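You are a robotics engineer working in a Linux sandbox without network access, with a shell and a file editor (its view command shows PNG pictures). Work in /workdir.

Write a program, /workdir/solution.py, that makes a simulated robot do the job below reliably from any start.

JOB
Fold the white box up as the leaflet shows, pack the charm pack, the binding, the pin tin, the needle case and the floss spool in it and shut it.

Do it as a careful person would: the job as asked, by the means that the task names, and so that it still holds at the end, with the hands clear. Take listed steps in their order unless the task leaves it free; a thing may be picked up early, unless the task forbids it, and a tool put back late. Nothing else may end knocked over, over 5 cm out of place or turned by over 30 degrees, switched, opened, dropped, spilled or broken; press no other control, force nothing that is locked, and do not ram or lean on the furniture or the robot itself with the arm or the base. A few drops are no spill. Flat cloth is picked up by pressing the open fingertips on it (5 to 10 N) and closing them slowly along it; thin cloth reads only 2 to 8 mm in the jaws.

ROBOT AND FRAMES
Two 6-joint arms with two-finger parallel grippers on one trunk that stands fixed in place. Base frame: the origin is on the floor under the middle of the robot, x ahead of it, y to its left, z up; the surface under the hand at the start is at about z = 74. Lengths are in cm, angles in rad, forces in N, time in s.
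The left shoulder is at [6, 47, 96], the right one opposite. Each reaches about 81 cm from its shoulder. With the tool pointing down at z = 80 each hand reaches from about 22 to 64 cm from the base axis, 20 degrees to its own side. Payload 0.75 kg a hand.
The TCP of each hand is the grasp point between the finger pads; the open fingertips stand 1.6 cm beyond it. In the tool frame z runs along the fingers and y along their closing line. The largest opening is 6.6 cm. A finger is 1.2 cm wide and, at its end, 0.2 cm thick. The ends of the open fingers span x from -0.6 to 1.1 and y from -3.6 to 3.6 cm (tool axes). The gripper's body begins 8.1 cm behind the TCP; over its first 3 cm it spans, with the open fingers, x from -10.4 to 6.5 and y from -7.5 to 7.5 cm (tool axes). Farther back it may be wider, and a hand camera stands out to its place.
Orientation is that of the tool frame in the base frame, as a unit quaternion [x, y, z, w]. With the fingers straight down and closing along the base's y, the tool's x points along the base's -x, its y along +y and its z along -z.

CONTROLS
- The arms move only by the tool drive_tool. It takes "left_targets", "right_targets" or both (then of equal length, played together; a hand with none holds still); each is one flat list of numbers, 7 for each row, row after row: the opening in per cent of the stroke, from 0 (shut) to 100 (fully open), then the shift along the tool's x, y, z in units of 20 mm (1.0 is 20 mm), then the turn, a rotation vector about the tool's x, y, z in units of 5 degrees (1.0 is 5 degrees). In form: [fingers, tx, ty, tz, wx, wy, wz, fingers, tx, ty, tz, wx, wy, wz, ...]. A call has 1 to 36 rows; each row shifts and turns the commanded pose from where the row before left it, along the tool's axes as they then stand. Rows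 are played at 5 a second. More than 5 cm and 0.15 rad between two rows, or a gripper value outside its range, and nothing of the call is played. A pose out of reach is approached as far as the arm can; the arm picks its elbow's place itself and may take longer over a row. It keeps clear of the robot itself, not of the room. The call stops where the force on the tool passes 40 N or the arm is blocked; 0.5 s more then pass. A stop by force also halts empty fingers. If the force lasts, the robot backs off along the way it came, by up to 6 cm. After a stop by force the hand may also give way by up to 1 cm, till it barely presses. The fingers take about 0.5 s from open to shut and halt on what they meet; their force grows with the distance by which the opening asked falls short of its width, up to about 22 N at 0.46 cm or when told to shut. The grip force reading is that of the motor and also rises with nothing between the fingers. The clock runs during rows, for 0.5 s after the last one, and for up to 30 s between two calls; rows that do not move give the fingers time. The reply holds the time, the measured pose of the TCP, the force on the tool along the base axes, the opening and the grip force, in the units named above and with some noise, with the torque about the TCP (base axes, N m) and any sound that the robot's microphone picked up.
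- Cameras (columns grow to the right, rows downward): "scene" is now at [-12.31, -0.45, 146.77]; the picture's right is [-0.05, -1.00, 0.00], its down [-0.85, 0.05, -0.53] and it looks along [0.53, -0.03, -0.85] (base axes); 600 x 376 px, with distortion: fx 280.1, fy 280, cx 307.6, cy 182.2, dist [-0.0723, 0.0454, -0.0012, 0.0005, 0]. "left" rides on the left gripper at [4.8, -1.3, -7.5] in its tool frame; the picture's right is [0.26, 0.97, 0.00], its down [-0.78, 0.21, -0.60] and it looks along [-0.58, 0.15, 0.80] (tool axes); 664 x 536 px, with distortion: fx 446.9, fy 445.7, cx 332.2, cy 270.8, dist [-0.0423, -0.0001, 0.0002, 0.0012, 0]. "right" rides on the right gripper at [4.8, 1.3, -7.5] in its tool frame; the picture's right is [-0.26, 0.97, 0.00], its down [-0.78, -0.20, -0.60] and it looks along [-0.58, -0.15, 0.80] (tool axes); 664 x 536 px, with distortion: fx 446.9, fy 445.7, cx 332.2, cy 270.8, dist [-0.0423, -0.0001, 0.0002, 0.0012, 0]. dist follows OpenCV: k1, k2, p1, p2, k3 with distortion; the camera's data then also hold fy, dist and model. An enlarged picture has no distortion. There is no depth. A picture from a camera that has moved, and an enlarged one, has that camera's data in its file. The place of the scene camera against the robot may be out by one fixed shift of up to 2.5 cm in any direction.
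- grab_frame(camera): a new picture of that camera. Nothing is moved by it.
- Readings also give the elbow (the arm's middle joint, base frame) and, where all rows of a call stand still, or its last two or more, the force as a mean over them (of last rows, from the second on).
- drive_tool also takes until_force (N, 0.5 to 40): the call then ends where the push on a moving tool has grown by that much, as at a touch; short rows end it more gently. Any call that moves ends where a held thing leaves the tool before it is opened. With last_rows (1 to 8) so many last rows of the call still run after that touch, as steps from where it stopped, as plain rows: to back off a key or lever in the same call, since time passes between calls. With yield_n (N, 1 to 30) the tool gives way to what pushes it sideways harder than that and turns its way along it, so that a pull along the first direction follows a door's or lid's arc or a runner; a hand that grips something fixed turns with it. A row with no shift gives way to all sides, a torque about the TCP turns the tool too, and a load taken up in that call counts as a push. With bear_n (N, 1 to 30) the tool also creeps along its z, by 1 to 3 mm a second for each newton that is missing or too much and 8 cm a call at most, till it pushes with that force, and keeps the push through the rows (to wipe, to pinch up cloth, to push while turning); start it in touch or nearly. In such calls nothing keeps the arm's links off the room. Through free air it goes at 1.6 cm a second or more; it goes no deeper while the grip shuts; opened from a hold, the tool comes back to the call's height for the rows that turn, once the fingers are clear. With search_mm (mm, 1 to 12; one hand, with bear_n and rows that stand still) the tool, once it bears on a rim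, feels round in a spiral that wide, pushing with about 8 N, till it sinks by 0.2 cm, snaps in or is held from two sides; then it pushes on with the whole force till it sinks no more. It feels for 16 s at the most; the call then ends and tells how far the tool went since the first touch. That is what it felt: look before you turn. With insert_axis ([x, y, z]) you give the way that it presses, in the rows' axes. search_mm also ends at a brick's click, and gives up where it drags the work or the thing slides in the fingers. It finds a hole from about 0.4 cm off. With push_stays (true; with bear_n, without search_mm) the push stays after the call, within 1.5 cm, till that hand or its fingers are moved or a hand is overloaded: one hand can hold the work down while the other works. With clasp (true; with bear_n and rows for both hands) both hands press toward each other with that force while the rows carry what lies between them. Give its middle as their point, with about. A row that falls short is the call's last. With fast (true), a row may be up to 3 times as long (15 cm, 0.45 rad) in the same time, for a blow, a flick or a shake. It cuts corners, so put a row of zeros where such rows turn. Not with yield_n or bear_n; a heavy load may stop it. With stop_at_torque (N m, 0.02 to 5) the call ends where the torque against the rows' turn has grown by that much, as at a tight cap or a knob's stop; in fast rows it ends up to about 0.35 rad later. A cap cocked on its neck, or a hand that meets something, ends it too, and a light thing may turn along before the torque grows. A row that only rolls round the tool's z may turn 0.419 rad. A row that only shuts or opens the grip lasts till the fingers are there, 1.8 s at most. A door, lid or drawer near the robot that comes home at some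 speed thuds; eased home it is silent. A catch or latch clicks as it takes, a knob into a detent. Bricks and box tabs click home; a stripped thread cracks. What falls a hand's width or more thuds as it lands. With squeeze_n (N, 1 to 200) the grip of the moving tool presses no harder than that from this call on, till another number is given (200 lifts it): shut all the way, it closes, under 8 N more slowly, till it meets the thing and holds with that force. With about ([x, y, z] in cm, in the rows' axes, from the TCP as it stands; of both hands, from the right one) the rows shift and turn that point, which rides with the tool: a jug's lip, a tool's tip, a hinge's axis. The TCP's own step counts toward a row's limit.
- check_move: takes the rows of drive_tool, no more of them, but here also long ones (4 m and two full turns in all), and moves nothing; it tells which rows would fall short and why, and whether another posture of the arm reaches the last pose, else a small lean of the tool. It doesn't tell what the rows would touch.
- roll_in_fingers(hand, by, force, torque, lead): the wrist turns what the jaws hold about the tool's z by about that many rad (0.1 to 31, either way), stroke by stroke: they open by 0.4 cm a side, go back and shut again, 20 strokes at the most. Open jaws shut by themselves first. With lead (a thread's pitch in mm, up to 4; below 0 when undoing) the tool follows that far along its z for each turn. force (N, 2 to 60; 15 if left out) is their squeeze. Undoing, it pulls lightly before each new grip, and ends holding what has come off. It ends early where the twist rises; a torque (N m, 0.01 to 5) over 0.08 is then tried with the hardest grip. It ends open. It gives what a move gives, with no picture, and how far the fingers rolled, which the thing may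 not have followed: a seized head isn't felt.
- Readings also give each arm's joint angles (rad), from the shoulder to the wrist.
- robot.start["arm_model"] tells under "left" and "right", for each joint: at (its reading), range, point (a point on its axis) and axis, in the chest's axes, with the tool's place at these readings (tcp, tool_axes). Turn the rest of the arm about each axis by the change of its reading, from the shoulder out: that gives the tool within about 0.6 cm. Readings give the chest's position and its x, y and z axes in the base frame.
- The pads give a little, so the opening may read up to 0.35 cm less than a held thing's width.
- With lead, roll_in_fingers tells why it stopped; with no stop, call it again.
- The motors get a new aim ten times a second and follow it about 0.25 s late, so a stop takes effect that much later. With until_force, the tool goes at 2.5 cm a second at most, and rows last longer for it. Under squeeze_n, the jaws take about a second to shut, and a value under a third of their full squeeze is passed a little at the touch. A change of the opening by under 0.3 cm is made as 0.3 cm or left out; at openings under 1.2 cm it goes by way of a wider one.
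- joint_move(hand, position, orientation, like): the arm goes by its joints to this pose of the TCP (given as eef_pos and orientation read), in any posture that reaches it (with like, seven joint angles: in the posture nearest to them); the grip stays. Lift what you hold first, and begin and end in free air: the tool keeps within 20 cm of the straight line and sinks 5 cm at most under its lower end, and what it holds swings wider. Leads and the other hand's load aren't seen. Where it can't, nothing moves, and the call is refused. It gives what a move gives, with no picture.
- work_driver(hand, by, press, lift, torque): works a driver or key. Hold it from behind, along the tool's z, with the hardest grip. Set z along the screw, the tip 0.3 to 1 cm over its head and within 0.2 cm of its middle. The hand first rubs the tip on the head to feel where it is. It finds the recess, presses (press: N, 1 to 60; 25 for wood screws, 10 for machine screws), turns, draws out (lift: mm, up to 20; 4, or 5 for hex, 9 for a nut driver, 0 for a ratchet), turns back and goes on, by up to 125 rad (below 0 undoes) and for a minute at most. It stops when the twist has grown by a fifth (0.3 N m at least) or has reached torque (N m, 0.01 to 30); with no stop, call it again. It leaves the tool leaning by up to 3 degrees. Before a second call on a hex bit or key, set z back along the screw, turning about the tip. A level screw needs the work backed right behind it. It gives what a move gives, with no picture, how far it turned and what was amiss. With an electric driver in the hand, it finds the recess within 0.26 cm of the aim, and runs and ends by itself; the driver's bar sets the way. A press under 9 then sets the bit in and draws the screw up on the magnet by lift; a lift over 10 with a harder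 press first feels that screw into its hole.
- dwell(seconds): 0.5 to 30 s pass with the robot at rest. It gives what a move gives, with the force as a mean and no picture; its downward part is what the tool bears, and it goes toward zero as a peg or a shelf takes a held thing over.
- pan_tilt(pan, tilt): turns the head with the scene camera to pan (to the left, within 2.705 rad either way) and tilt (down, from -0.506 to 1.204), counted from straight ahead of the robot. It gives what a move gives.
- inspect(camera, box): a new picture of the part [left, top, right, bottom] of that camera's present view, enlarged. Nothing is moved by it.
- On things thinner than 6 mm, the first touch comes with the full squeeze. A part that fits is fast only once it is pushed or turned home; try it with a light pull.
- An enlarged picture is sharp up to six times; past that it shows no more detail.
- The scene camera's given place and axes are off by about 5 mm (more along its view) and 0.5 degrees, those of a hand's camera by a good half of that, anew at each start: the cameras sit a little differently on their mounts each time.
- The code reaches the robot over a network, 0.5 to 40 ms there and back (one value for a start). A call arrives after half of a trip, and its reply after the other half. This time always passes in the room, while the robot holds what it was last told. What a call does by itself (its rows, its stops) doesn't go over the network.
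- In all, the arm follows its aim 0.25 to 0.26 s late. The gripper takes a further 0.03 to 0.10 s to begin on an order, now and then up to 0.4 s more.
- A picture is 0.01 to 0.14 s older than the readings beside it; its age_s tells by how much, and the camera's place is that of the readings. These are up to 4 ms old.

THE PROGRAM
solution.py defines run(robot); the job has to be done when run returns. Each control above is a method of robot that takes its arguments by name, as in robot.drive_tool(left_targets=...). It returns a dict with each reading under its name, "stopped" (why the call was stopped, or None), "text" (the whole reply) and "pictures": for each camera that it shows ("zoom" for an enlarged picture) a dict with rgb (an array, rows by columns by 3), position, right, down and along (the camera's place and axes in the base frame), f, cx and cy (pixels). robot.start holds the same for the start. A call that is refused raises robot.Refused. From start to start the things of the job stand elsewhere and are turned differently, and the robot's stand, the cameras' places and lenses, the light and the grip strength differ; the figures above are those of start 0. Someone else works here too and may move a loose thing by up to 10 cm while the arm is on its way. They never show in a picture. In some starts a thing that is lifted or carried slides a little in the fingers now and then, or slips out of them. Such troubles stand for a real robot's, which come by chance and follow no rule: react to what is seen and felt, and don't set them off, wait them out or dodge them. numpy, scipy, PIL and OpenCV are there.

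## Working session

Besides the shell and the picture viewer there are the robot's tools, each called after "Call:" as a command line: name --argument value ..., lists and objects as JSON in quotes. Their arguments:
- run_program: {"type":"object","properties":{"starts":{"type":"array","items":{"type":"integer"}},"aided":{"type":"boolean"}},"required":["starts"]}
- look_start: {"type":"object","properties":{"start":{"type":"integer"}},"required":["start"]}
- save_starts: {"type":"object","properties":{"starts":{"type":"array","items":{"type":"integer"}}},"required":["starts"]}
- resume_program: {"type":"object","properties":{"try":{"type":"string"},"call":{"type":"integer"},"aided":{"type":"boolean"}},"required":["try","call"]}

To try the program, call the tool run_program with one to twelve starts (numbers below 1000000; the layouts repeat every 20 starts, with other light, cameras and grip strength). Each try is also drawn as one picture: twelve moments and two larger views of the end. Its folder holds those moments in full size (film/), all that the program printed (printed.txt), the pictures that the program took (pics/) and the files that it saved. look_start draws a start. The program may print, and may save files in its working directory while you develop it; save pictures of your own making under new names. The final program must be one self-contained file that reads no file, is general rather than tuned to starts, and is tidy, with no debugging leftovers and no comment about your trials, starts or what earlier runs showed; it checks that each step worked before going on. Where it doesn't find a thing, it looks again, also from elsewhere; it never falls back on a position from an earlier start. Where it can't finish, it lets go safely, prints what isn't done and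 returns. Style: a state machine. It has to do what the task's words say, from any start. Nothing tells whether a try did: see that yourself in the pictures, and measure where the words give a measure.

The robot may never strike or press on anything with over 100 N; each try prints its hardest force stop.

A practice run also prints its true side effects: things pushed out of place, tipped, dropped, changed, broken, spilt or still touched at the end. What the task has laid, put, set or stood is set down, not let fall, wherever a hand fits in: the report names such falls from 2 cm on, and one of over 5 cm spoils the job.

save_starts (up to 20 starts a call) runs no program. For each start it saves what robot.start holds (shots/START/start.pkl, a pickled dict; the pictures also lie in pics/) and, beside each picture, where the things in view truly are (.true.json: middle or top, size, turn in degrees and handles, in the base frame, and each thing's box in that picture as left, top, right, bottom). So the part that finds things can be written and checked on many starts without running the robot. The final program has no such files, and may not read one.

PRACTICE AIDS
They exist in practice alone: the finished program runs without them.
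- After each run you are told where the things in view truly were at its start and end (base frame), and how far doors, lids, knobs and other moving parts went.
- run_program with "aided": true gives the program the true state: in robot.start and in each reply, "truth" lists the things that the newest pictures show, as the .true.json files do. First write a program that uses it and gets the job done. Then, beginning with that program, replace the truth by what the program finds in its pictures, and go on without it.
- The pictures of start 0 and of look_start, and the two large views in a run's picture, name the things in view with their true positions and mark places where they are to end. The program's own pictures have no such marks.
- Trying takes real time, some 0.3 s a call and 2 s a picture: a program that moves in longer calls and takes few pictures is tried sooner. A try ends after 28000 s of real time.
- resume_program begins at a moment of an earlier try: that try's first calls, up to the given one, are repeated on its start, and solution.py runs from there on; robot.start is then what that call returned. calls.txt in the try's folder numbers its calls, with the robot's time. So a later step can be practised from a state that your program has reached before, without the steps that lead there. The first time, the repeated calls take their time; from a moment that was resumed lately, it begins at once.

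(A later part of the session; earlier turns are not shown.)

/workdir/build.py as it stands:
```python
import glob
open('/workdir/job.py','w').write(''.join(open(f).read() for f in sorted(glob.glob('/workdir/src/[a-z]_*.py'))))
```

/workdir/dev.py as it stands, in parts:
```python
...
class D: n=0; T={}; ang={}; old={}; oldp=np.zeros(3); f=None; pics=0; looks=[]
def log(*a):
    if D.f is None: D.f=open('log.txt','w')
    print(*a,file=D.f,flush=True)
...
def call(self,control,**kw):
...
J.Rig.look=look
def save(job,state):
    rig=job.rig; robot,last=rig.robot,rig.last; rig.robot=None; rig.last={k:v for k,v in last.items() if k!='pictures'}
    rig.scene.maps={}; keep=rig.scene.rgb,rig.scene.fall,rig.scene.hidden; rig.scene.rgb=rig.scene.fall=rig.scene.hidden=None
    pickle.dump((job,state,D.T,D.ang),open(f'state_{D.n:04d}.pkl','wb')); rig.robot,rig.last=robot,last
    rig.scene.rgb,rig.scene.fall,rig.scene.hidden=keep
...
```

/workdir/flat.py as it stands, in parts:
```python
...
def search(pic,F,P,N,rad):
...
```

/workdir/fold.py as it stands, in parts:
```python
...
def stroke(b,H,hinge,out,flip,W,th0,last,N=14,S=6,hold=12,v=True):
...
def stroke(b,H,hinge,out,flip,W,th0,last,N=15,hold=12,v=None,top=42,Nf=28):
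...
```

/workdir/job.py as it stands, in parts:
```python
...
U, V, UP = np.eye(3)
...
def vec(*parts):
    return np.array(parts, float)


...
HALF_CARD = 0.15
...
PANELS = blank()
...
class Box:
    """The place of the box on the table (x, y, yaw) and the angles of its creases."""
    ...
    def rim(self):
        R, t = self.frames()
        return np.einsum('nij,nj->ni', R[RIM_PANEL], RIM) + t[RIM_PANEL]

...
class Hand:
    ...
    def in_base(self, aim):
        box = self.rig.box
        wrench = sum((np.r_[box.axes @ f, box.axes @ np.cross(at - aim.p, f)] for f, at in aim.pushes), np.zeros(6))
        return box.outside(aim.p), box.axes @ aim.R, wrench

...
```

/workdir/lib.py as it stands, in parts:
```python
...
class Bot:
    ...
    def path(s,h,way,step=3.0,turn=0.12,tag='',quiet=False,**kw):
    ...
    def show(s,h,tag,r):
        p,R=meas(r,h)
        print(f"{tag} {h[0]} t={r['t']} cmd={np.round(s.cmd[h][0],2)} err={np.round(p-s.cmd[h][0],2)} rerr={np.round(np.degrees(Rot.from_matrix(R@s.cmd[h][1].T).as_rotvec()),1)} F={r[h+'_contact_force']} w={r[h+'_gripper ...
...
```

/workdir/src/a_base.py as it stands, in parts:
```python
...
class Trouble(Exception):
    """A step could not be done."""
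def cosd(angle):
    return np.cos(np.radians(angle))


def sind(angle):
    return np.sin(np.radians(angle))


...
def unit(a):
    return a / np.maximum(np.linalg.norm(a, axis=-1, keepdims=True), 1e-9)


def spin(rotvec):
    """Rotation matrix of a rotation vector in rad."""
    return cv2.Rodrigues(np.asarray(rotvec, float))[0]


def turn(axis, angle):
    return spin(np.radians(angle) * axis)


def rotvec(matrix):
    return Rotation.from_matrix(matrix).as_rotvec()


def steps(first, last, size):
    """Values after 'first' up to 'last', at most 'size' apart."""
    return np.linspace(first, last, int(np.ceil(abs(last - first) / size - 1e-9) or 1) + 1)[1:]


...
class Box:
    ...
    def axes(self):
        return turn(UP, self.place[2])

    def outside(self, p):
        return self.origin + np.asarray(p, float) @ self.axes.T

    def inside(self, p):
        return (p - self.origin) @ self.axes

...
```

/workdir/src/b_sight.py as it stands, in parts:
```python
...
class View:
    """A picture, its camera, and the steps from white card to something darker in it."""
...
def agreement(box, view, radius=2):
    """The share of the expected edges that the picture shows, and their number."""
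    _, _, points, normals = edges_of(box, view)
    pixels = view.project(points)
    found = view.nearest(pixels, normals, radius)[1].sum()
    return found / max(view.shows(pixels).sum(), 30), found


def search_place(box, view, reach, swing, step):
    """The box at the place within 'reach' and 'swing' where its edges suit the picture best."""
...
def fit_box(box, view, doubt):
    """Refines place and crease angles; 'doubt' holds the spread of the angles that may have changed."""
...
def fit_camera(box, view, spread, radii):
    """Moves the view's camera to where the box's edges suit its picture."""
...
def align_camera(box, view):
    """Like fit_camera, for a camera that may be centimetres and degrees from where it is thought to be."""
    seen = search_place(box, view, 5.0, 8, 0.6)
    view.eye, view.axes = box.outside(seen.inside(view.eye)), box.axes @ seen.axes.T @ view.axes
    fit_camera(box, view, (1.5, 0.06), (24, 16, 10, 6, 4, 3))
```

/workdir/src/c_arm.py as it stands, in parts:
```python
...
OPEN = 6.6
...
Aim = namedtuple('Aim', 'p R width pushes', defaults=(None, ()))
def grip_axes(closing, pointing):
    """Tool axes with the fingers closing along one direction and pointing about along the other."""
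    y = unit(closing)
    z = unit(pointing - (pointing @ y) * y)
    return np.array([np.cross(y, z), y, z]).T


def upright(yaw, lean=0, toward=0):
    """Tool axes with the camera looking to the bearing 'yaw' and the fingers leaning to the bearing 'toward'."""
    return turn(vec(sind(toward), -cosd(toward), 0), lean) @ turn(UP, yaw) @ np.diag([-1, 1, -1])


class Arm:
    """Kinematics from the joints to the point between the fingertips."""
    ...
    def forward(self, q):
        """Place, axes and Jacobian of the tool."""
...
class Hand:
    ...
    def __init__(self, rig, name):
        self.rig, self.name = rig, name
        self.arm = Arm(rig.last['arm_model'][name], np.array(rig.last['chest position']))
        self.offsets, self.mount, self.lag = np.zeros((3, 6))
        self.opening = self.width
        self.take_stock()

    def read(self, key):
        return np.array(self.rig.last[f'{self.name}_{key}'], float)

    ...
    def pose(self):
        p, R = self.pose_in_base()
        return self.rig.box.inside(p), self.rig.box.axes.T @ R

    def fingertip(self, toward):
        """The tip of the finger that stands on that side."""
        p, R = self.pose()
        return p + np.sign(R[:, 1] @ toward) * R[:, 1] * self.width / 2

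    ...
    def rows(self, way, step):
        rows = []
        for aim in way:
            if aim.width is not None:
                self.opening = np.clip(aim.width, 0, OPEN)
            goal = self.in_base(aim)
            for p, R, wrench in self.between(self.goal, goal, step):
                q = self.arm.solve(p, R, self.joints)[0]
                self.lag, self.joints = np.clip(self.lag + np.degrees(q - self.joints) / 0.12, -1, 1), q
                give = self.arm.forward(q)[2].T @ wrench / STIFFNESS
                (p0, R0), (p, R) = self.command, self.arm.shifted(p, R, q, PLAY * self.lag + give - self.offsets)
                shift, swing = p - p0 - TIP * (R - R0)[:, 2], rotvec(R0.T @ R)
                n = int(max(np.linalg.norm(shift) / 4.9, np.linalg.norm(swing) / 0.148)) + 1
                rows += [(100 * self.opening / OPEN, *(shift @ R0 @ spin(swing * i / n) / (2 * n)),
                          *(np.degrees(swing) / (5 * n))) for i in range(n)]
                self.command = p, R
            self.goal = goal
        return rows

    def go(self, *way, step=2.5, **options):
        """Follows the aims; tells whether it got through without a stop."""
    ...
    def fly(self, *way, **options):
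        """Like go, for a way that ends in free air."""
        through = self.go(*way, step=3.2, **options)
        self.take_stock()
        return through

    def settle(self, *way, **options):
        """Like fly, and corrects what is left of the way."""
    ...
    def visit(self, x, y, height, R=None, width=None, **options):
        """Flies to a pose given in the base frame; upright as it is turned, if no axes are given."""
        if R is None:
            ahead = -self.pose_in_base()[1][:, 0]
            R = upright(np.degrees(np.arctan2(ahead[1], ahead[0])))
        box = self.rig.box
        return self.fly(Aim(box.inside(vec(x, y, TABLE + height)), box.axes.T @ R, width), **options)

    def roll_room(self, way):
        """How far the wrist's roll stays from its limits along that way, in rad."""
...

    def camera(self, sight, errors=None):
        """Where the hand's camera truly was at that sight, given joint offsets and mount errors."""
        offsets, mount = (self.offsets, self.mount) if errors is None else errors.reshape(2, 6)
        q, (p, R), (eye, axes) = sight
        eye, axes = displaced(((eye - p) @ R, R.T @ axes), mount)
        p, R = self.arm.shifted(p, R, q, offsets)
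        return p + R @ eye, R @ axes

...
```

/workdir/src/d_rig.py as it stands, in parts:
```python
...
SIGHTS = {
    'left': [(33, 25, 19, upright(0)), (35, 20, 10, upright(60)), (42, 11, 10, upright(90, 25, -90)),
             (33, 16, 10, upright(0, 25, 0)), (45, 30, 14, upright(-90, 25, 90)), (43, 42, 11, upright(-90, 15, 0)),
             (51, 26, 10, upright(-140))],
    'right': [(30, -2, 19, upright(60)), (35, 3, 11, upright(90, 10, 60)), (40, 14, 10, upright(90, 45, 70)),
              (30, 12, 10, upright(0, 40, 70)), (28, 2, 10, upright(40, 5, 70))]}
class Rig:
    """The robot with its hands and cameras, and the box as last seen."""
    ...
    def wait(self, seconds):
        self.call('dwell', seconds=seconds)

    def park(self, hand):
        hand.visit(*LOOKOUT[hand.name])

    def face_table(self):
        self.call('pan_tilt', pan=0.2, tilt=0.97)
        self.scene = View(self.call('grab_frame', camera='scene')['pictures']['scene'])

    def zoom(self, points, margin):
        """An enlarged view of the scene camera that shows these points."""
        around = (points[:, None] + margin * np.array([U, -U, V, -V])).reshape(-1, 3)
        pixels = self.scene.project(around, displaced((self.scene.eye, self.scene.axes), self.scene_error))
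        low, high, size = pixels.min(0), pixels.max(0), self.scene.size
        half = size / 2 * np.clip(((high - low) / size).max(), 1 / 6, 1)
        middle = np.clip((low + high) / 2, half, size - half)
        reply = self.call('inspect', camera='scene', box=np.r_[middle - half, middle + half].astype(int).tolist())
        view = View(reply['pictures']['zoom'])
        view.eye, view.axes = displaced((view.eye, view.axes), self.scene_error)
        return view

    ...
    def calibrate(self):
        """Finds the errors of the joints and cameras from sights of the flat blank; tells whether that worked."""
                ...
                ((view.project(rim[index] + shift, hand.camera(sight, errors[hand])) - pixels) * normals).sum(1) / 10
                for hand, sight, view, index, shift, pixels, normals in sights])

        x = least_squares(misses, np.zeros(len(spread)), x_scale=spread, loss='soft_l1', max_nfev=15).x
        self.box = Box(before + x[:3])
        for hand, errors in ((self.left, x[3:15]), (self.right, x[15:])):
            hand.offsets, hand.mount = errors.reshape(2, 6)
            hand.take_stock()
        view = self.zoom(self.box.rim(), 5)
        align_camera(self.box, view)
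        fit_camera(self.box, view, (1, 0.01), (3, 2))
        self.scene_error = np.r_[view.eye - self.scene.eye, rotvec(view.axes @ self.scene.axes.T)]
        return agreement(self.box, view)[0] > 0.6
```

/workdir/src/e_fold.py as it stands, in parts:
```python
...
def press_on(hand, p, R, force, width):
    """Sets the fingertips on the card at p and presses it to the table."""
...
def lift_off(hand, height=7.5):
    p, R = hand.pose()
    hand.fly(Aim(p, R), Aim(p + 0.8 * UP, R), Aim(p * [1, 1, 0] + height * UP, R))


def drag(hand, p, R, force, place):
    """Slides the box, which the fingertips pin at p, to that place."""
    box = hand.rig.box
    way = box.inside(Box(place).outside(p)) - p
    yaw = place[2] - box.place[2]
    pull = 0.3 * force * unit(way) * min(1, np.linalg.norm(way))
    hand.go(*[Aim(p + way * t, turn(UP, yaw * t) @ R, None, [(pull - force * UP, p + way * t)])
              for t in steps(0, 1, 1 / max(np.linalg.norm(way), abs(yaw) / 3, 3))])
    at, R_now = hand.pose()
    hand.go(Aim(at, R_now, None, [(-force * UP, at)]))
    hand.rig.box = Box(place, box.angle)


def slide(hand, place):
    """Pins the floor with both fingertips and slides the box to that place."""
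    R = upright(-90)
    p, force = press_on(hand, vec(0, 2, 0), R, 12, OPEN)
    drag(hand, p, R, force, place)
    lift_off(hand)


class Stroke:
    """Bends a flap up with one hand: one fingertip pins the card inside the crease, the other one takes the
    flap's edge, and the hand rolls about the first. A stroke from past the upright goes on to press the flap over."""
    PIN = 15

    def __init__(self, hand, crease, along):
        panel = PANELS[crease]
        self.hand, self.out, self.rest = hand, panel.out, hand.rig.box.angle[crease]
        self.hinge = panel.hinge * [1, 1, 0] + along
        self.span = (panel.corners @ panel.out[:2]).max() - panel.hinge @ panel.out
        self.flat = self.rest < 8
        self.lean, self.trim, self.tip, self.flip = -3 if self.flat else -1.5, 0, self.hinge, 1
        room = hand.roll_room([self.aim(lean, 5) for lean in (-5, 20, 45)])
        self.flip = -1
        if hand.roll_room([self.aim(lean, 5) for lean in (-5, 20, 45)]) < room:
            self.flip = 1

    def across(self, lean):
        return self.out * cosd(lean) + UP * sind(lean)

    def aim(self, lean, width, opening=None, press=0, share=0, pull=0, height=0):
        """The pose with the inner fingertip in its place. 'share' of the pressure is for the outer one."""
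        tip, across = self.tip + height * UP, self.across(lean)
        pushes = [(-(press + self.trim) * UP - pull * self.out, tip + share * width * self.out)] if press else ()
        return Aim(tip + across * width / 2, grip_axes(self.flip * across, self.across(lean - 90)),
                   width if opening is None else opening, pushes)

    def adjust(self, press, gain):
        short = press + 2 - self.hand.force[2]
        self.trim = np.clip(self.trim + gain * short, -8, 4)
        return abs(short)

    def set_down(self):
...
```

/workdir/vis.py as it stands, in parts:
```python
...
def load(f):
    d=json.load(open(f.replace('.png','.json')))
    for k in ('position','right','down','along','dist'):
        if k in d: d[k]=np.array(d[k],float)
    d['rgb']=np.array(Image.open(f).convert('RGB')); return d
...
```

View /workdir/v/m.png

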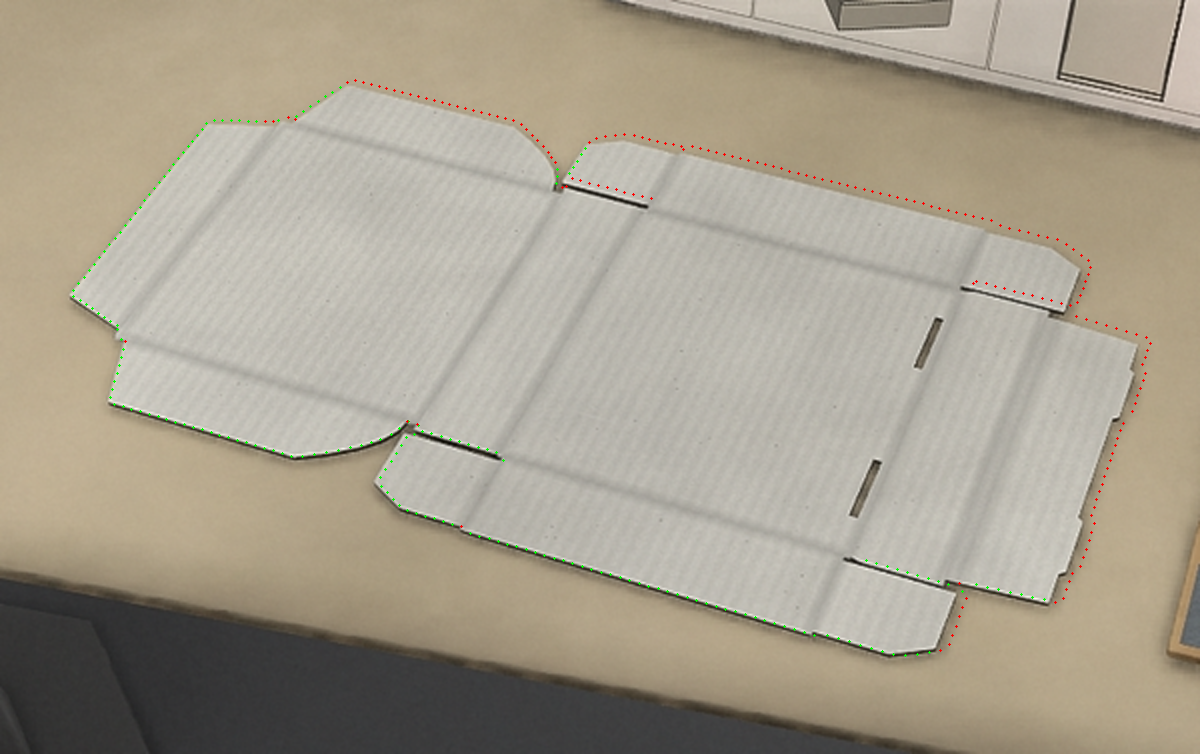

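```bash
cd /workdir && python3 - <<'E'
s=open('src/d_rig.py').read()
a=s.index("    def face_table(self):"); b=s.index("    def zoom(")
s=s[:a]+'''    def find_blank(self, pan):
        """Turns the head to the table and searches it for the flat blank; tells whether it was found."""
        self.call('pan_tilt', pan=pan, tilt=0.97)
        self.scene = View(self.call('grab_frame', camera='scene')['pictures']['scene'])
        view = self.zoom(self.box.rim(), 13)
        self.box = fit_box(search_place(self.box, view, 13, 40, 1.2), view, {})
        return self.align_scene()

    def align_scene(self):
        """Takes the scene camera's error from a view of the flat blank; tells whether the blank showed well."""
        view = self.zoom(self.box.rim(), 5)
        align_camera(self.box, view)
        fit_camera(self.box, view, (1, 0.01), (3, 2))
        if agreement(self.box, view)[0] < 0.7:
            return False
        self.scene_error = np.r_[view.eye - self.scene.eye, rotvec(view.axes @ self.scene.axes.T)]
        return True

'''+s[b:]
a=s.index("        view = self.zoom(self.box.rim(), 5)\n        align_camera(self.box, view)\n        fit_camera(self.box, view, (1, 0.01), (3, 2))\n        self.scene_error")
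s=s[:a]+"        return self.align_scene()\n"
open('src/d_rig.py','w').write(s)
s=open('src/c_arm.py').read()
s=s.replace("self.opening = self.width\n","self.opening = min(self.width, OPEN)\n").replace("(100 * self.opening / OPEN,","(self.opening / OPEN * 100,")
s=s.replace('''    def camera(self, sight''','''    def best_way_round(self, plan):
        """+1 or -1: the way round of the hand for which plan(way round) leaves the wrist more room."""
        return max((1, -1), key=lambda flip: self.roll_room(plan(flip)))

    def camera(self, sight''')
open('src/c_arm.py','w').write(s)
s=open('src/e_fold.py').read()
a=s.index("def drag("); b=s.index("class Stroke:")
s=s[:a]+'''def slide(hand, place):
    """Pins the floor with both fingertips and slides the box, as it is turned, to that place."""
    box, R = hand.rig.box, upright(-90)
    p, force = press_on(hand, vec(0, 0, 0), R, 10, OPEN)
    way = box.inside(Box(place).origin)
    hand.go(*[Aim(p + way * t, R, None, [(force * (0.3 * unit(way) - UP), p + way * t)]) for t in steps(0, 1, 0.1)])
    lift_off(hand)
    hand.rig.box = Box((*place[:2], box.place[2]), box.angle)


def take_hold(hand, p, R, width, back=7):
    """Comes in along the fingers and shuts them at p."""
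    hand.fly(Aim(p - back * R[:, 2], R, width), squeeze_n=200)
    hand.settle(Aim(p, R))
    hand.go(Aim(p, R, width / 2), *[Aim(p, R, 0)] * 3)


def let_go(hand, width, back=7):
    p, R = hand.pose()
    hand.fly(Aim(p, R, width / 2), Aim(p, R, width), Aim(p, R), Aim(p - back * R[:, 2], R))


def carry(hand, side, place):
    """Takes the box by a side wall that stands and moves it over the table to that place."""
    box, out = hand.rig.box, PANELS[side].out
    take_hold(hand, out * (9.15 + 2.5 * cosd(box.angle[side])) + vec(0, -2, 2.2), upright(-90), 3.5)
    p, R = hand.pose()
    way, yaw = box.inside(Box(place).outside(p)) - p, place[2] - box.place[2]
    hand.go(*[Aim(p + way * t, turn(UP, yaw * t) @ R) for t in steps(0, 1, 0.1)])
    let_go(hand, 3.5)
    hand.rig.box = Box(place, box.angle)


def hold_front(hand):
    """Takes the locked front wall and bears down on it."""
    R = upright(0, 10, 0)
    take_hold(hand, vec(-3, -9.3, 2.5), R, 3.5)
    p = hand.pose()[0]
    hand.go(Aim(p, R, 0, [(-10 * UP, p)]))


'''+s[b:]
s=s.replace('''        self.lean, self.trim, self.tip, self.flip = -3 if self.flat else -1.5, 0, self.hinge, 1
        room = hand.roll_room([self.aim(lean, 5) for lean in (-5, 20, 45)])
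        self.flip = -1
        if hand.roll_room([self.aim(lean, 5) for lean in (-5, 20, 45)]) < room:
            self.flip = 1
''','''        self.lean, self.trim, self.tip, self.inside = -3 if self.flat else -1.5, 0, self.hinge, 0
        self.flip = hand.best_way_round(lambda flip: [
            Aim(self.hinge, grip_axes(flip * self.across(lean), self.across(lean - 90))) for lean in (-5, 20, 45)])
''')
s+='''

def fold_ear(hand, ear, last):
    """Takes an ear by its faces and swings it round to the angle 'last'."""
    box, side, end = hand.rig.box, PANELS[PANELS[ear].parent], PANELS[ear].out
    wall = min(box.angle[PANELS[ear].parent], 86)
    upward, outward = side.out * cosd(wall) + UP * sind(wall), side.out * sind(wall) - UP * cosd(wall)
    near_side = side.out[0] < 0

    def aim(angle, height):
        along = end * cosd(angle) - outward * sind(angle)
        p = side.hinge + 9.3 * end + height * upward + 4.6 * along
        away = (p - box.inside(hand.arm.points[0])) * [1, 1, 0]
        lean = np.arcsin(np.clip((np.linalg.norm(away) - 52) / 21.6, 0, 0.7))
        R = grip_axes(np.cross(along, upward), np.tan(lean) * unit(away) - UP + 0.4 * near_side * along)
        return Aim(p, R @ turn(UP, 180) if (R[:, 0] @ along > 0) == near_side else R)

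    first = aim(box.angle[ear], 3)
    hand.fly(Aim(vec(first.p[0], 0, 16), first.R, 3.6))
    take_hold(hand, first.p, first.R, 3.6, back=5.5)
    height = 3 + (hand.pose()[0] - first.p)[2]
    hand.go(*[aim(angle, height) for angle in steps(box.angle[ear], last, 5)])
    hand.rig.wait(6)
    hand.go(*[aim(angle, height) for angle in steps(last, 88, 5.5)])
    let_go(hand, 3, back=5.5)
    hand.fly(Aim(vec(first.p[0], 2, 16), hand.pose()[1]))


def ray(angle):
    """The direction in the V-UP plane at that angle from V."""
    return vec(0, cosd(angle), sind(angle))


def by_finger(tip, side, lean, width=OPEN, flip=1):
    """The pose that has the finger on the V side (+1) or on the other (-1) at 'tip'; leaning is toward -V."""
    return Aim(tip - side * ray(lean) * width / 2, grip_axes(flip * ray(lean), ray(lean - 90)), width)


def on_inner_wall(front, roll, distance, off=HALF_CARD):
    """A point on the inner wall's outer face, given the front wall's angle and that of the two top creases."""
    return (PANELS['front'].hinge + 4.79 * ray(180 - front) + 0.67 * ray(180 - front - roll / 2)
            + distance * ray(180 - front - roll) + off * ray(270 - front - roll))


def raise_front_flap(hand):
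    """Slips a finger under the lifted edge of the inner wall and brings the front wall up."""
    angle = hand.rig.box.angle
    edge = on_inner_wall(angle['front'], angle['top'] + angle['inner'], 4.48) * [1, 1, 0]
    hand.fly(by_finger(edge + vec(0, -1.2, 7), -1, 30), squeeze_n=200)
    hand.settle(by_finger(edge + vec(0, -1.2, 0.8), -1, 30))
    hand.go(*[by_finger(edge + vec(0, v, z), -1, 30) for v, z in ((-1.2, 0.05), (0.3, 0.05), (0.5, 0.4))], step=0.5)
    hand.go(*[by_finger(on_inner_wall(front, roll, 3.6), -1, 30) for front, roll in (
        (3, 20), (8, 28), (15, 34), (25, 38), (35, 42), (45, 45), (55, 52), (65, 60), (72, 68), (78, 75))])
    hand.rig.wait(6)
    tip = hand.fingertip(-V)
    hand.fly(*[by_finger(tip + vec(0, v, z), -1, 30) for v, z in ((-2, 1), (-6, 2), (-14, 4))])


def roll_inner_wall(hand):
    """Rolls the inner wall over the ears with one finger, the other backing the front wall, squeezes the two
    walls together and rocks them till the tabs click into their slots."""
    rig, across, distance = hand.rig, -4.9 * U, 4.1
    front0, roll0 = rig.box.angle['front'], rig.box.angle['top'] + rig.box.angle['inner']

    def aim(front, roll, width=OPEN, off=0, load=1):
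        tip = across + on_inner_wall(front, roll, distance, HALF_CARD + off)
        tip = tip - 0.25 * np.clip((170 - front - roll) / 60, 0, 1) * V
        lean = np.interp(roll, [90, 165], [28, 0])
        pushes = [(load * 1.8 * (7.5 + 0.175 * roll) / distance * ray(90 - front - roll), tip)]
        if roll >= 90:
            width = min(OPEN, (tip[1] + 9.83 + np.interp(roll, [90, 120], [2, 0])) / cosd(lean))
            pushes.append((np.interp(roll, [90, 120, 150, 180], [4, 10, 15, 18]) * V,
                           across + on_inner_wall(front, 0, -0.7)))
        return by_finger(tip, 1, lean, width)._replace(width=width - np.interp(roll, [100, 180], [0, 0.4]), pushes=pushes)

    first = aim(front0, roll0, 3, 1.5, 0)
    hand.fly(first._replace(p=first.p + vec(0, -3, 3)), squeeze_n=200)
    hand.settle(first)
    hand.go(*[aim(front0 + (65 - front0) * t, roll0 + max(50 - roll0, 0) * t, 3 + 3.6 * t, load=t)
              for t in steps(-0.14, 1, 0.15)])
    for low, high in ((50, 75), (75, 100), (100, 120), (120, 135), (135, 150), (150, 165), (165, 180)):
        hand.go(*[aim(np.interp(roll, [50, 90, 120, 140], [65, 75, 86, 90]), roll) for roll in steps(low, high, 5)])
    clicks = rig.clicks
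    hand.go(*[aim(90, 180)._replace(width=0)] * 30)
    p, R = hand.pose()
    for lean in (0, -2, -4, -6, -8, -10, -12):
        if rig.clicks == clicks:
            hand.go(*[Aim(p, turn(U, lean) @ R)] * 8)
    hand.go(*[Aim(p, R)] * 2)
    let_go(hand, 3, back=8)
    return rig.clicks > clicks
'''
open('src/e_fold.py','w').write(s)
E
cat > src/g_job.py <<'E'


# ---------------------------------------------------------------- the job

class Job:
    """The state machine. Each state does one thing, checks it, and returns the state that comes next."""

    def __init__(self, robot):
        self.rig = Rig(robot)
        self.left, self.right = self.rig.left, self.rig.right
        self.tries = {}
        self.overbend = {}

    @property
    def angle(self):
        return self.rig.box.angle

    def attempt(self, what, most):
        """Counts a try at something and gives up when there have been too many."""
        self.tries[what] = self.tries.get(what, 0) + 1
        if self.tries[what] > most:
            raise Trouble(f'could not {what}')
        return self.tries[what]

    def inspect_box(self, windows=()):
        self.rig.park(self.left)
        self.rig.look(windows)

    def bring(self, place, slack):
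        """Moves the box to a place where the hands reach what comes next, unless it lies near enough."""
        walls = [side for side in ('right side', 'left side') if self.angle[side] > 75]
        for _ in range(4):
            if np.abs((self.rig.box.place - place) * [1, 1, bool(walls) / 3]).max() < slack:
                return
            if walls:
                carry(self.left, walls[0], place)
            else:
                slide(self.left, place)
            self.inspect_box()
        raise Trouble('could not move the box')

    def find_blank(self):
        pan = 0.1 + 0.1 * self.attempt('find the blank', 4)
        for hand in (self.right, self.left):
            self.rig.park(hand)
        return self.fold_sides if self.rig.find_blank(pan) and self.rig.calibrate() else self.find_blank

    def crease(self, name, along, wanted, last):
        """Gives a flap one more stroke."""
        self.attempt(f'fold the {name}', 12)
        before = self.angle[name]
        if before > wanted - 12:
            self.overbend[name] = self.overbend.get(name, 0) + 4
        Stroke(self.left, name, along).run(last + self.overbend.get(name, 0))
        windows = {name: (max(before - 6, 0), min(before + 45, 112))}
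        if 'side' in name and before > 30:
            windows.update({name.replace('side', ear): (-55, 5) for ear in ('front ear', 'back ear')})
        self.inspect_box(windows)

    def fold_sides(self):
        for name, place, slack in (('left side', (45, 21.5, -3), 4.5), ('right side', (39.5, 21.5, -3), 3)):
            if self.angle[name] < 87:
                self.bring(place, slack)
                self.crease(name, 0 * V, 87, 150)
                return self.fold_sides
        return self.fold_front_ears

    def fold_ear(self, ear, wanted):
        last = 148 + 6 * (self.attempt(f'fold the {ear}', 4) - 1)
        fold_ear(self.left, ear, last)
        self.rig.park(self.left)

    def fold_front_ears(self):
        for ear, u in (('left front ear', 6), ('right front ear', -6)):
            if self.angle[ear] < 76:
                self.bring((36.5, 21, -3), 1.2)
                press_on(self.right, vec(u, -13.6, 0), upright(90, 30, 90), 14, 0)
                self.fold_ear(ear, 76)
                lift_off(self.right)
                self.rig.park(self.right)
                self.rig.look({ear: (self.angle[ear] - 5, 105)})
                return self.fold_front_ears
        return self.raise_front

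    def raise_front(self):
        if self.angle['front'] > 30:
            return self.lock_front
        self.bring((36.5, 21, -3), 1.2)
        if self.angle['top'] + self.angle['inner'] < 9:
            self.attempt('lift the edge of the inner wall', 6)
            Stroke(self.left, 'inner', 0 * U).run(0)
            self.inspect_box({'inner': (0, 40)})
        else:
            self.attempt('raise the front wall', 4)
            press_on(self.left, vec(0, 6, 0), upright(90, 15, -90), 12, OPEN)
            raise_front_flap(self.right)
            self.rig.park(self.right)
            lift_off(self.left)
            self.inspect_box({'front': (0, 70), 'inner': (5, 50)})
        return self.raise_front

    def lock_front(self):
        self.attempt('lock the front wall', 4)
        self.bring((34, 12.3, -5), 1.0)
        press_on(self.left, vec(0, 6, 0), upright(90, 15, -90), 16, OPEN)
        locked = roll_inner_wall(self.right)
        self.rig.park(self.right)
        lift_off(self.left)
        if locked:
            self.angle.update(front=90, top=80, inner=100)
            self.inspect_box()
            return self.fold_back_ears
        self.angle.update(top=50)
        self.inspect_box({'front': (40, 92), 'inner': (10, 125)})
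        return self.lock_front

    def fold_back_ears(self):
        for ear in ('left back ear', 'right back ear'):
            if self.angle[ear] < 76:
                self.bring((35, 13, -15), 1.5)
                hold_front(self.right)
                self.fold_ear(ear, 76)
                let_go(self.right, 3.5)
                self.rig.park(self.right)
                self.rig.look({ear: (self.angle[ear] - 5, 105)})
                return self.fold_back_ears
        return self.fold_lid_flaps

    def fold_lid_flaps(self):
        for name, along, wanted, last in (('tuck', 0 * U, 55, 110), ('right wing', 23.5 * V, 82, 146),
                                          ('left wing', 23.5 * V, 82, 146)):
            if self.angle[name] < wanted:
                self.bring((35.5, 13.5, -17), 2.2)
                self.crease(name, along, wanted, last)
                return self.fold_lid_flaps

    def run(self):
        state = self.find_blank
        while state:
            state = state()
E
python3 - <<'E'
s=open('/workdir/dev.py').read()
s=s.replace("def save(job,state):","""solve0=J.Arm.solve
def solve(self,p,R,q):
    q,e=solve0(self,p,R,q)
    if (e>0.15 or abs(q[5])>3.05) and sys._getframe(1).f_code.co_name=='rows' and D.miss!=D.n: D.miss=D.n; log('   IK miss',p.round(1),round(e,2),q.round(2))
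    return q,e
J.Arm.solve=solve; D.miss=-1; D.fresh=set()
def save(job,state):""")
open('/workdir/dev.py','w').write(s)
E
cat > fake.py <<'E'
"""Kinematic dry run: no physics, no vision."""
import os, sys, pickle, numpy as np
from scipy.spatial.transform import Rotation as Rot
import dev, job as J
class Fake:
    def __init__(s,start=0):
        s.start=pickle.load(open(f'/workdir/shots/{start}/start.pkl','rb')); s.r=dict(s.start); s.r['text']=''; s.r.pop('pictures'); s.t=0
        s.arm={h:J.Arm(s.start['arm_model'][h],np.array([0,0,96.])) for h in ('left','right')}
        s.cmd={h:(np.array(s.start[h+'_eef_pos']),Rot.from_quat(s.start[h+'_orientation']).as_matrix()) for h in s.arm}
        s.q={h:s.arm[h].home.copy() for h in s.arm}; s.trace=[]
    def drive_tool(s,**kw):
        n=max(len(kw.get(h+'_targets',[]))//7 for h in s.arm); s.t+=n*0.2+0.5; assert 1<=n<=36
        for i in range(n):
          for h in s.arm:
            if h+'_targets' not in kw: continue
            row=np.array(kw[h+'_targets'][7*i:7*i+7]); p,R=s.cmd[h]
            assert 0<=row[0]<=100 and np.linalg.norm(row[1:4])*2<=5 and np.radians(np.linalg.norm(row[4:])*5)<=0.15,row
            p=p+R@row[1:4]*2; R=R@J.spin(np.radians(row[4:]*5)); s.cmd[h]=p,R
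            q,e=dev.solve0(s.arm[h],p+1.6*R[:,2],R,s.q[h]); s.q[h]=q; t,R,_=s.arm[h].forward(q)
            s.r.update({h+'_eef_pos':t-1.6*R[:,2],h+'_orientation':Rot.from_matrix(R).as_quat(),h+'_gripper_width':round(row[0]*.066,2),h+'_joint angles':np.insert(q,2,0),h+'_contact_force':[0,0,15*(t[2]<75.5)]})
          s.trace.append((dev.D.n,{h:s.arm[h].forward(s.q[h])[:2] for h in s.arm}))
        return dict(s.r,stopped=None)
    def dwell(s,seconds): s.t+=seconds; return dict(s.r,stopped=None)
NEXT={'front':50,'inner':15}
def look(self,windows=()):
    self.worked|=set(dict(windows))
    for c,(a,b) in dict(windows).items():
        x=self.box.angle[c]
        self.box.angle[c]=NEXT.get(c) or (-20 if b<10 else 86 if 'ear' in c else 17 if x<8 else 37 if x<30 else 66 if x<55 else 90)
def find(self,pan):
    self.box=J.Box(PLACE); self.scene=J.View(self.robot.start['pictures']['scene'])
    for h in (self.left,self.right):
        for p in J.SIGHTS[h.name]: h.visit(*p)
        self.park(h)
    return True
J.Rig.look=look; J.Rig.find_blank=find; J.Rig.calibrate=lambda s:True
roll=J.roll_inner_wall; J.roll_inner_wall=lambda h:roll(h) or True
PLACE=(43,22,-6)
if __name__=='__main__':
    os.makedirs('/tmp/fake',exist_ok=True); os.chdir('/tmp/fake'); f=Fake(); dev.run(f); print('sim time',f.t)
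    os.system("grep -A1 'IK miss' log.txt | cut -c1-150 | head -40; grep -A14 Traceback log.txt")
E
python3 build.py && time python3 fake.py
```

```text
   IK miss [36.3 16.6 82.9] 5.08 [1.06 1.22 0.22 0.24 1.18 1.07]
[220] raise_front_flap:946 r p=[-0.3 -4.  11.8] e=[-0.3  0.4  3. ] F=[0 0 0] w=6.6 g=0 | 
--
   IK miss [50.1 33.8 75.1] 0.05 [ 0.3   0.5   2.1   1.7  -0.02 -3.24]
[391] let_go:881 l p=[10.3 24.4 -0.1] e=[0.6 0.4 0.3] F=[ 0  0 15] w=6.6 g=0 | 
   IK miss [51.2 33.9 73.9] 2.13 [ 0.28  0.68  1.63  3.05 -0.78 -4.69]
[392] lift_off:722 l p=[11.  24.8  8.8] e=[0.7 0.4 1.3] F=[0 0 0] w=6.6 g=0 | 
--
   IK miss [46.4 34.8 74.1] 0.04 [ 0.3   0.47  2.2   1.61 -0.02 -3.14]
[404] press_over:863 l p=[ 3.4 24.4 -1.3] e=[-1.9  0.4 -1.7] F=[ 0  0 15] w=2.4 g=0 | 
   IK miss [46.3 34.8 74.4] 1.62 [ 0.3   0.51  1.97  3.05 -0.49 -4.67]
[405] press_over:869 l p=[ 3.5 24.4 -1. ] e=[-1.7  0.4 -1.5] F=[ 0  0 15] w=2.4 g=0 | 
   IK miss [46.3 34.8 74.5] 1.63 [ 0.3   0.51  1.96  3.05 -0.5  -4.67]
[406] press_over:869 l p=[ 3.7 24.4 -0.8] e=[-1.6  0.4 -1.3] F=[ 0  0 15] w=2.4 g=0 | 
   IK miss [46.4 34.8 74.6] 1.63 [ 0.3   0.51  1.96  3.05 -0.5  -4.67]
[407] press_over:869 l p=[ 3.8 24.4 -0.5] e=[-1.5  0.4 -1.1] F=[ 0  0 15] w=2.4 g=0 | 
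   IK miss [46.4 34.8 74.7] 1.63 [ 0.3   0.51  1.96  3.05 -0.5  -4.67]
[408] press_over:869 l p=[ 4.  24.4 -0.3] e=[-1.5  0.4 -0.9] F=[ 0  0 15] w=2.4 g=0 | 
   IK miss [46.5 34.8 74.7] 1.64 [ 0.3   0.51  1.96  3.05 -0.5  -4.67]
[409] press_over:869 l p=[ 4.  24.4 -0.2] e=[-1.4  0.4 -0.9] F=[ 0  0 15] w=2.4 g=0 | 
   IK miss [46.5 34.8 74.8] 1.64 [ 0.3   0.5   1.96  3.05 -0.51 -4.67]
[410] press_over:869 l p=[ 4.1 24.4 -0.1] e=[-1.4  0.3 -0.9] F=[ 0  0 15] w=2.4 g=0 | 
   IK miss [46.6 34.8 74.9] 1.65 [ 0.3   0.5   1.95  3.05 -0.51 -4.67]
[411] press_over:869 l p=[ 4.1 24.4 -0.1] e=[-1.4  0.3 -0.9] F=[ 0  0 15] w=2.4 g=0 | 
   IK miss [46.6 34.7 74.9] 1.65 [ 0.3   0.5   1.95  3.05 -0.51 -4.67]
[412] press_over:869 l p=[ 4.2 24.4 -0. ] e=[-1.4  0.3 -0.9] F=[ 0  0 15] w=2.4 g=0 | 
   IK miss [46.7 34.7 75. ] 1.65 [ 0.3   0.5   1.95  3.05 -0.52 -4.67]
[413] press_over:869 l p=[ 4.2 24.4  0. ] e=[-1.4  0.3 -0.9] F=[ 0  0 15] w=2.4 g=0 | 
--
   IK miss [46.2 34.9 74.1] 1.6 [ 0.3   0.52  1.97  3.05 -0.48 -4.66]
[414] press_over:872 l p=[ 3.7 24.3 -1.6] e=[-2.   0.3 -1.8] F=[ 0  0 15] w=2.4 g=0 | 
   IK miss [45.  35.5 74.3] 3.3 [ 0.3   0.46  2.38  3.05  0.36 -4.75]
[415] let_go:879 l p=[ 4.9 24.8  0.8] e=[-0.6  0.5 -0.5] F=[ 0  0 15] w=6.6 g=0 | 
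   IK miss [46.7 35.  74.9] 0.0 [ 0.29  0.45  2.19  2.84 -0.05 -4.38]
[416] let_go:881 l p=[ 6.6 23.4  0. ] e=[ 0.6 -0.8  0.4] F=[ 0  0 15] w=6.6 g=0 | 
   IK miss [47.5 33.9 74. ] 4.21 [ 0.28  0.59  1.8   3.05 -0.69 -4.7 ]
[417] lift_off:722 l p=[ 7.4 23.5  8.7] e=[0.8 0.1 1.2] F=[0 0 0] w=6.6 g=0 | 
   IK miss [46.7 33.6 85.4] 0.45 [ 0.29  0.33  1.79 -3.05 -0.94  1.64]
[418] inspect_box:1011 l p=[-4.6 16.4 30.2] e=[-0.6 -2.2  0.2] F=[0 0 0] w=6.6 g=0 | 
--
None 482 [0. 0. 0.] 
sim time 846.4999999999995
real	0m20.553s
user	0m20.018s
sys	0m0.252s
```

```bash
cd /workdir && ls src && cat > design.py <<'E'
import fake, dev, job as J, numpy as np, itertools, os
os.chdir('/tmp/fake')
from job import *
rig=Rig(fake.Fake()); L,R=rig.left,rig.right
def check(hand,way):
    q=hand.arm.home.copy(); Q=[];E=[]
    for a in way:
        q,e=dev.solve0(hand.arm,*hand.in_base(a)[:2],q); Q.append(q);E.append(e)
    Q=np.array(Q); r=np.unwrap(Q[:,5]); room=np.pi-np.abs(r-2*np.pi*np.round((r.max()+r.min())/(4*np.pi))).max()
    return max(E),np.abs(Q[:,4]).min(),room,np.abs(Q[:,3]).max()
def stroke(name,along,place,slack):
    out=[]
    for d in itertools.product((-1,1),repeat=3):
        rig.box=Box(np.array(place)+np.array(d)*[slack,slack*0.5,slack*2])
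        for rest in (0,65):
            rig.box.angle[name]=rest; s=Stroke(L,name,along); w=5.5 if rest==0 else 3
            s.tip=s.hinge-s.out*(1 if rest==0 else 4.2)
            out.append(check(L,[s.aim(l,w) for l in (-5,5,15,25,32,38,44)])+(rig.box.outside(s.hinge+s.out*(s.span+.7))[0],))
    o=np.array(out); print(name,place,'miss %.1f wrist %.2f room %.2f fore %.2f minx %.1f'%(o[:,0].max(),o[:,1].min(),o[:,2].min(),o[:,3].max(),o[:,4].min()))
if __name__=='__main__':
  stroke('left side',0*V,(45,21.5,0),4); stroke('right side',0*V,(39.5,21.5,-3),3); stroke('inner',0*V,(36.5,20,-3),1.2)
  for p in ((34,12.5,-5),(35,13,0),(36,13,4),(35.5,13.5,-17),(37,14,-12)):
    stroke('tuck',0*V,p,2)
    for v in (21.5,23.5): stroke('right wing',v*V,p,2)
    stroke('left wing',23.5*V,p,2)
E
python3 design.py
```

```text
a_base.py
b_sight.py
c_arm.py
d_rig.py
e_fold.py
g_job.py
left side (45, 21.5, 0) miss 2.9 wrist 0.43 room 1.85 fore 0.49 minx 26.5
right side (39.5, 21.5, -3) miss 0.0 wrist 0.27 room 1.89 fore 2.12 minx 51.0
inner (36.5, 20, -3) miss 0.0 wrist 0.47 room 2.12 fore 1.59 minx 33.4
tuck (34, 12.5, -5) miss 0.0 wrist 0.41 room 1.95 fore 0.92 minx 32.6
right wing (34, 12.5, -5) miss 0.0 wrist 0.11 room 1.64 fore 2.78 minx 45.7
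right wing (34, 12.5, -5) miss 0.0 wrist 0.08 room 1.60 fore 2.88 minx 45.8
left wing (34, 12.5, -5) miss 0.0 wrist 0.15 room 1.64 fore 0.33 minx 19.1
tuck (35, 13, 0) miss 0.0 wrist 0.37 room 1.91 fore 0.88 minx 30.4
right wing (35, 13, 0) miss 0.0 wrist 0.14 room 1.63 fore 2.65 minx 44.8
right wing (35, 13, 0) miss 0.0 wrist 0.11 room 1.59 fore 2.76 minx 44.7
left wing (35, 13, 0) miss 0.0 wrist 0.15 room 1.68 fore 0.40 minx 18.0
tuck (36, 13, 4) miss 0.0 wrist 0.34 room 1.89 fore 0.83 minx 28.8
right wing (36, 13, 4) miss 0.0 wrist 0.17 room 1.65 fore 2.53 minx 44.2
right wing (36, 13, 4) miss 0.0 wrist 0.14 room 1.59 fore 2.64 minx 43.9
left wing (36, 13, 4) miss 0.0 wrist 0.17 room 1.70 fore 0.41 minx 17.5
tuck (35.5, 13.5, -17) miss 0.0 wrist 0.58 room 2.12 fore 1.05 minx 41.9
right wing (35.5, 13.5, -17) miss 0.5 wrist 0.02 room 0.68 fore 3.05 minx 51.3
right wing (35.5, 13.5, -17) miss 0.0 wrist 0.02 room 1.09 fore 2.99 minx 51.8
left wing (35.5, 13.5, -17) miss 0.0 wrist 0.23 room 1.59 fore 0.07 minx 25.8
tuck (37, 14, -12) miss 0.0 wrist 0.56 room 2.09 fore 1.01 minx 40.2
right wing (37, 14, -12) miss 0.0 wrist 0.02 room 0.65 fore 2.97 minx 51.2
right wing (37, 14, -12) miss 0.2 wrist 0.02 room 0.92 fore 3.05 minx 51.5
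left wing (37, 14, -12) miss 0.0 wrist 0.22 room 1.57 fore 0.11 minx 25.1
```

```bash
cd /workdir && cat > t.py <<'E'
from design import *
for p in ((40,15,-8),(41,17,-5),(42,16,-5),(42,18,0)):
    stroke('tuck',0*V,p,2.5); stroke('right wing',23*V,p,2.5); stroke('left wing',23.5*V,p,2.5)
stroke('left side',0*V,(44,21.5,0),3.5)
for p in ((36.5,21,-3),(35.5,20,-3),(36.5,21,0),(35.5,20,3)):
  rig.box=Box(p)
  for l in (30,36,40):
    print(p,l,np.round([check(R,[by_finger(on_inner_wall(0,20,3.6),-1,l),by_finger(on_inner_wall(f,r,3.6),-1,l)])[0] for f,r in ((65,60),(72,68),(78,75))],1))
for p in ((34,12.3,-5),(35,13.3,-8),(33.5,12,-3),(33,11,0)):
  rig.box=Box(p)
  print(p,np.round([check(R,[by_finger(vec(-4.9,-9.3,1),1,l,1)])[0] for l in (0,-4,-8,-12)],1))
E
python3 t.py
```

```text
tuck (40, 15, -8) miss 0.0 wrist 0.55 room 2.09 fore 1.00 minx 39.4
right wing (40, 15, -8) miss 0.2 wrist 0.01 room 0.79 fore 3.05 minx 52.0
left wing (40, 15, -8) miss 0.0 wrist 0.22 room 1.58 fore 0.15 minx 25.4
tuck (41, 17, -5) miss 0.0 wrist 0.54 room 2.08 fore 1.01 minx 38.5
right wing (41, 17, -5) miss 0.3 wrist 0.01 room -1.53 fore 3.05 minx 51.9
left wing (41, 17, -5) miss 0.0 wrist 0.21 room 1.58 fore 0.14 minx 25.1
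tuck (42, 16, -5) miss 0.0 wrist 0.56 room 2.10 fore 0.98 minx 39.5
right wing (42, 16, -5) miss 0.0 wrist 0.02 room 0.76 fore 2.95 minx 52.9
left wing (42, 16, -5) miss 0.0 wrist 0.24 room 1.57 fore 0.16 minx 26.1
tuck (42, 18, 0) miss 0.0 wrist 0.50 room 2.04 fore 0.98 minx 36.3
right wing (42, 18, 0) miss 0.0 wrist 0.04 room 0.93 fore 2.92 minx 50.8
left wing (42, 18, 0) miss 0.0 wrist 0.19 room 1.58 fore 0.19 minx 24.2
left side (44, 21.5, 0) miss 0.0 wrist 0.44 room 1.87 fore 0.48 minx 26.0
(36.5, 21, -3) 30 [0.  0.  3.6]
(36.5, 21, -3) 36 [0. 0. 0.]
(36.5, 21, -3) 40 [0. 0. 0.]
(35.5, 20, -3) 30 [0. 0. 0.]
(35.5, 20, -3) 36 [0. 0. 0.]
(35.5, 20, -3) 40 [0. 0. 0.]
(36.5, 21, 0) 30 [0.  0.  2.2]
(36.5, 21, 0) 36 [0. 0. 0.]
(36.5, 21, 0) 40 [0. 0. 0.]
(35.5, 20, 3) 30 [0. 0. 0.]
(35.5, 20, 3) 36 [0. 0. 0.]
(35.5, 20, 3) 40 [0. 0. 0.]
(34, 12.3, -5) [0. 0. 0. 0.]
(35, 13.3, -8) [0.  0.  0.  3.6]
(33.5, 12, -3) [0. 0. 0. 0.]
(33, 11, 0) [0. 0. 0. 0.]
```

```bash
cd /workdir && python3 - <<'E'
s=open('src/g_job.py').read()
s=s.replace("(36.5, 21, -3), 1.2","(36, 20.5, -3), 1.0").replace("(34, 12.3, -5), 1.0","(33.7, 12, -4), 1.0").replace("(45, 21.5, -3), 4.5","(44.5, 21, -3), 4")
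a=s.index("        for name, along, wanted, last in (('tuck'"); b=s.index("                return self.fold_lid_flaps\n\n    def run")
s=s[:a]+'''        for name, along, place, wanted, last in (('tuck', 0 * U, (36, 13.5, -15), 55, 110),
                                                 ('left wing', 23.5 * V, (37, 13.5, -15), 82, 146),
                                                 ('right wing', 22.5 * V, (36.5, 13.5, 6), 82, 146)):
            if self.angle[name] < wanted:
                self.bring(place, 2.3)
                self.crease(name, along, wanted, last)
'''+s[b:]
open('src/g_job.py','w').write(s)
s=open('src/e_fold.py').read()
s=s.replace("by_finger(on_inner_wall(front, roll, 3.6), -1, 30) for","by_finger(on_inner_wall(front, roll, 3.6), -1, max(30, front / 2.1)) for")
open('src/e_fold.py','w').write(s)
E
python3 build.py && python3 fake.py
cat > solution.py <<'E'
import sys; sys.path.insert(0,'/workdir')
import dev
def run(robot): dev.run(robot, until='fold_back_ears')
E
cat > show.py <<'E'
"""python3 show.py RUN [from to] : digest or a range of calls"""
import sys,re,glob
for d in sorted(glob.glob(f'/workdir/runs/{sys.argv[1]}*')):
    L=open(d+'/log.txt').read().split('\n'); print('#####',d[14:])
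    if len(sys.argv)>2:
        n=0
        for l in L:
            m=re.match(r'\[(\d+)\]',l); n=int(m.group(1)) if m else n
            if int(sys.argv[2])<=n<=int(sys.argv[3]) and not re.search(r'(inspect_box|look):\d+',l): print(re.sub(r'\s+',' ',re.sub(r':\d+','',l)).replace('[ ','[').replace(' ]',']')[:170])
        continue
    out=''; state=None; ang={}; peak={}; n=0
    for l in L:
        m=re.match(r'== (\w+) @(\d+)',l)
        if m:
            if m.group(1)!=state: state=m.group(1); out+=f'\n{state}:'
            out+=f' @{m.group(2)}'; peak={}
        elif l.startswith('['):
            n=int(re.match(r'\[(\d+)',l).group(1))
            for k,v in re.findall(r'(\w+)=(-?\d+) ',l.split('|')[-1]+' '): peak[k]=max(peak.get(k,-99),int(v))
            if 'STOP' in l: x=re.search(r'at (\d+) N',l); out+=f" !{n}{'F' if 'force' in l else 'H' if 'held' in l else '?'}"
            if 'heard' in l: out+=' '+re.search(r'heard: ([^|]*)',l).group(1).strip()
            if 'carry' in l or 'slide' in l: out+=' mv'
        elif 'LOOK' in l:
            e=[float(x) for x in re.search(r'err=\[(.*?)\]',l).group(1).split()]
            A={k:(int(v),int(x)) for k,v,x in re.findall(r'(\w+)=(-?\d+)\(([-+]\d+)\)',l)}
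            for k,(v,x) in A.items():
                if abs(v-x-ang.get(k,(0,0))[0]+ang.get(k,(0,0))[1])>2 or abs(x-ang.get(k,(0,0))[1])>3: out+=f" {k}{v-x}({x:+d})"+(f"^{peak[k]}" if peak.get(k,0)>v-x+8 else '')
            ang=A
            if max(abs(e[0]),abs(e[1]),abs(e[2])/4)>0.3: out+=f' E{e[0]:.1f},{e[1]:.1f},{e[2]:.1f}'
        elif 'IK miss' in l: out+=f' IK{n+1}'
        elif l.startswith('   #'): out+=' ['+l[5:]+']'
        elif l.startswith(('job.','== END')) or 'Error' in l: out+='\n'+l
    print(out.strip())
E
```

```text
None 491 [0. 0. 0.] 
sim time 827.0000000000007
```

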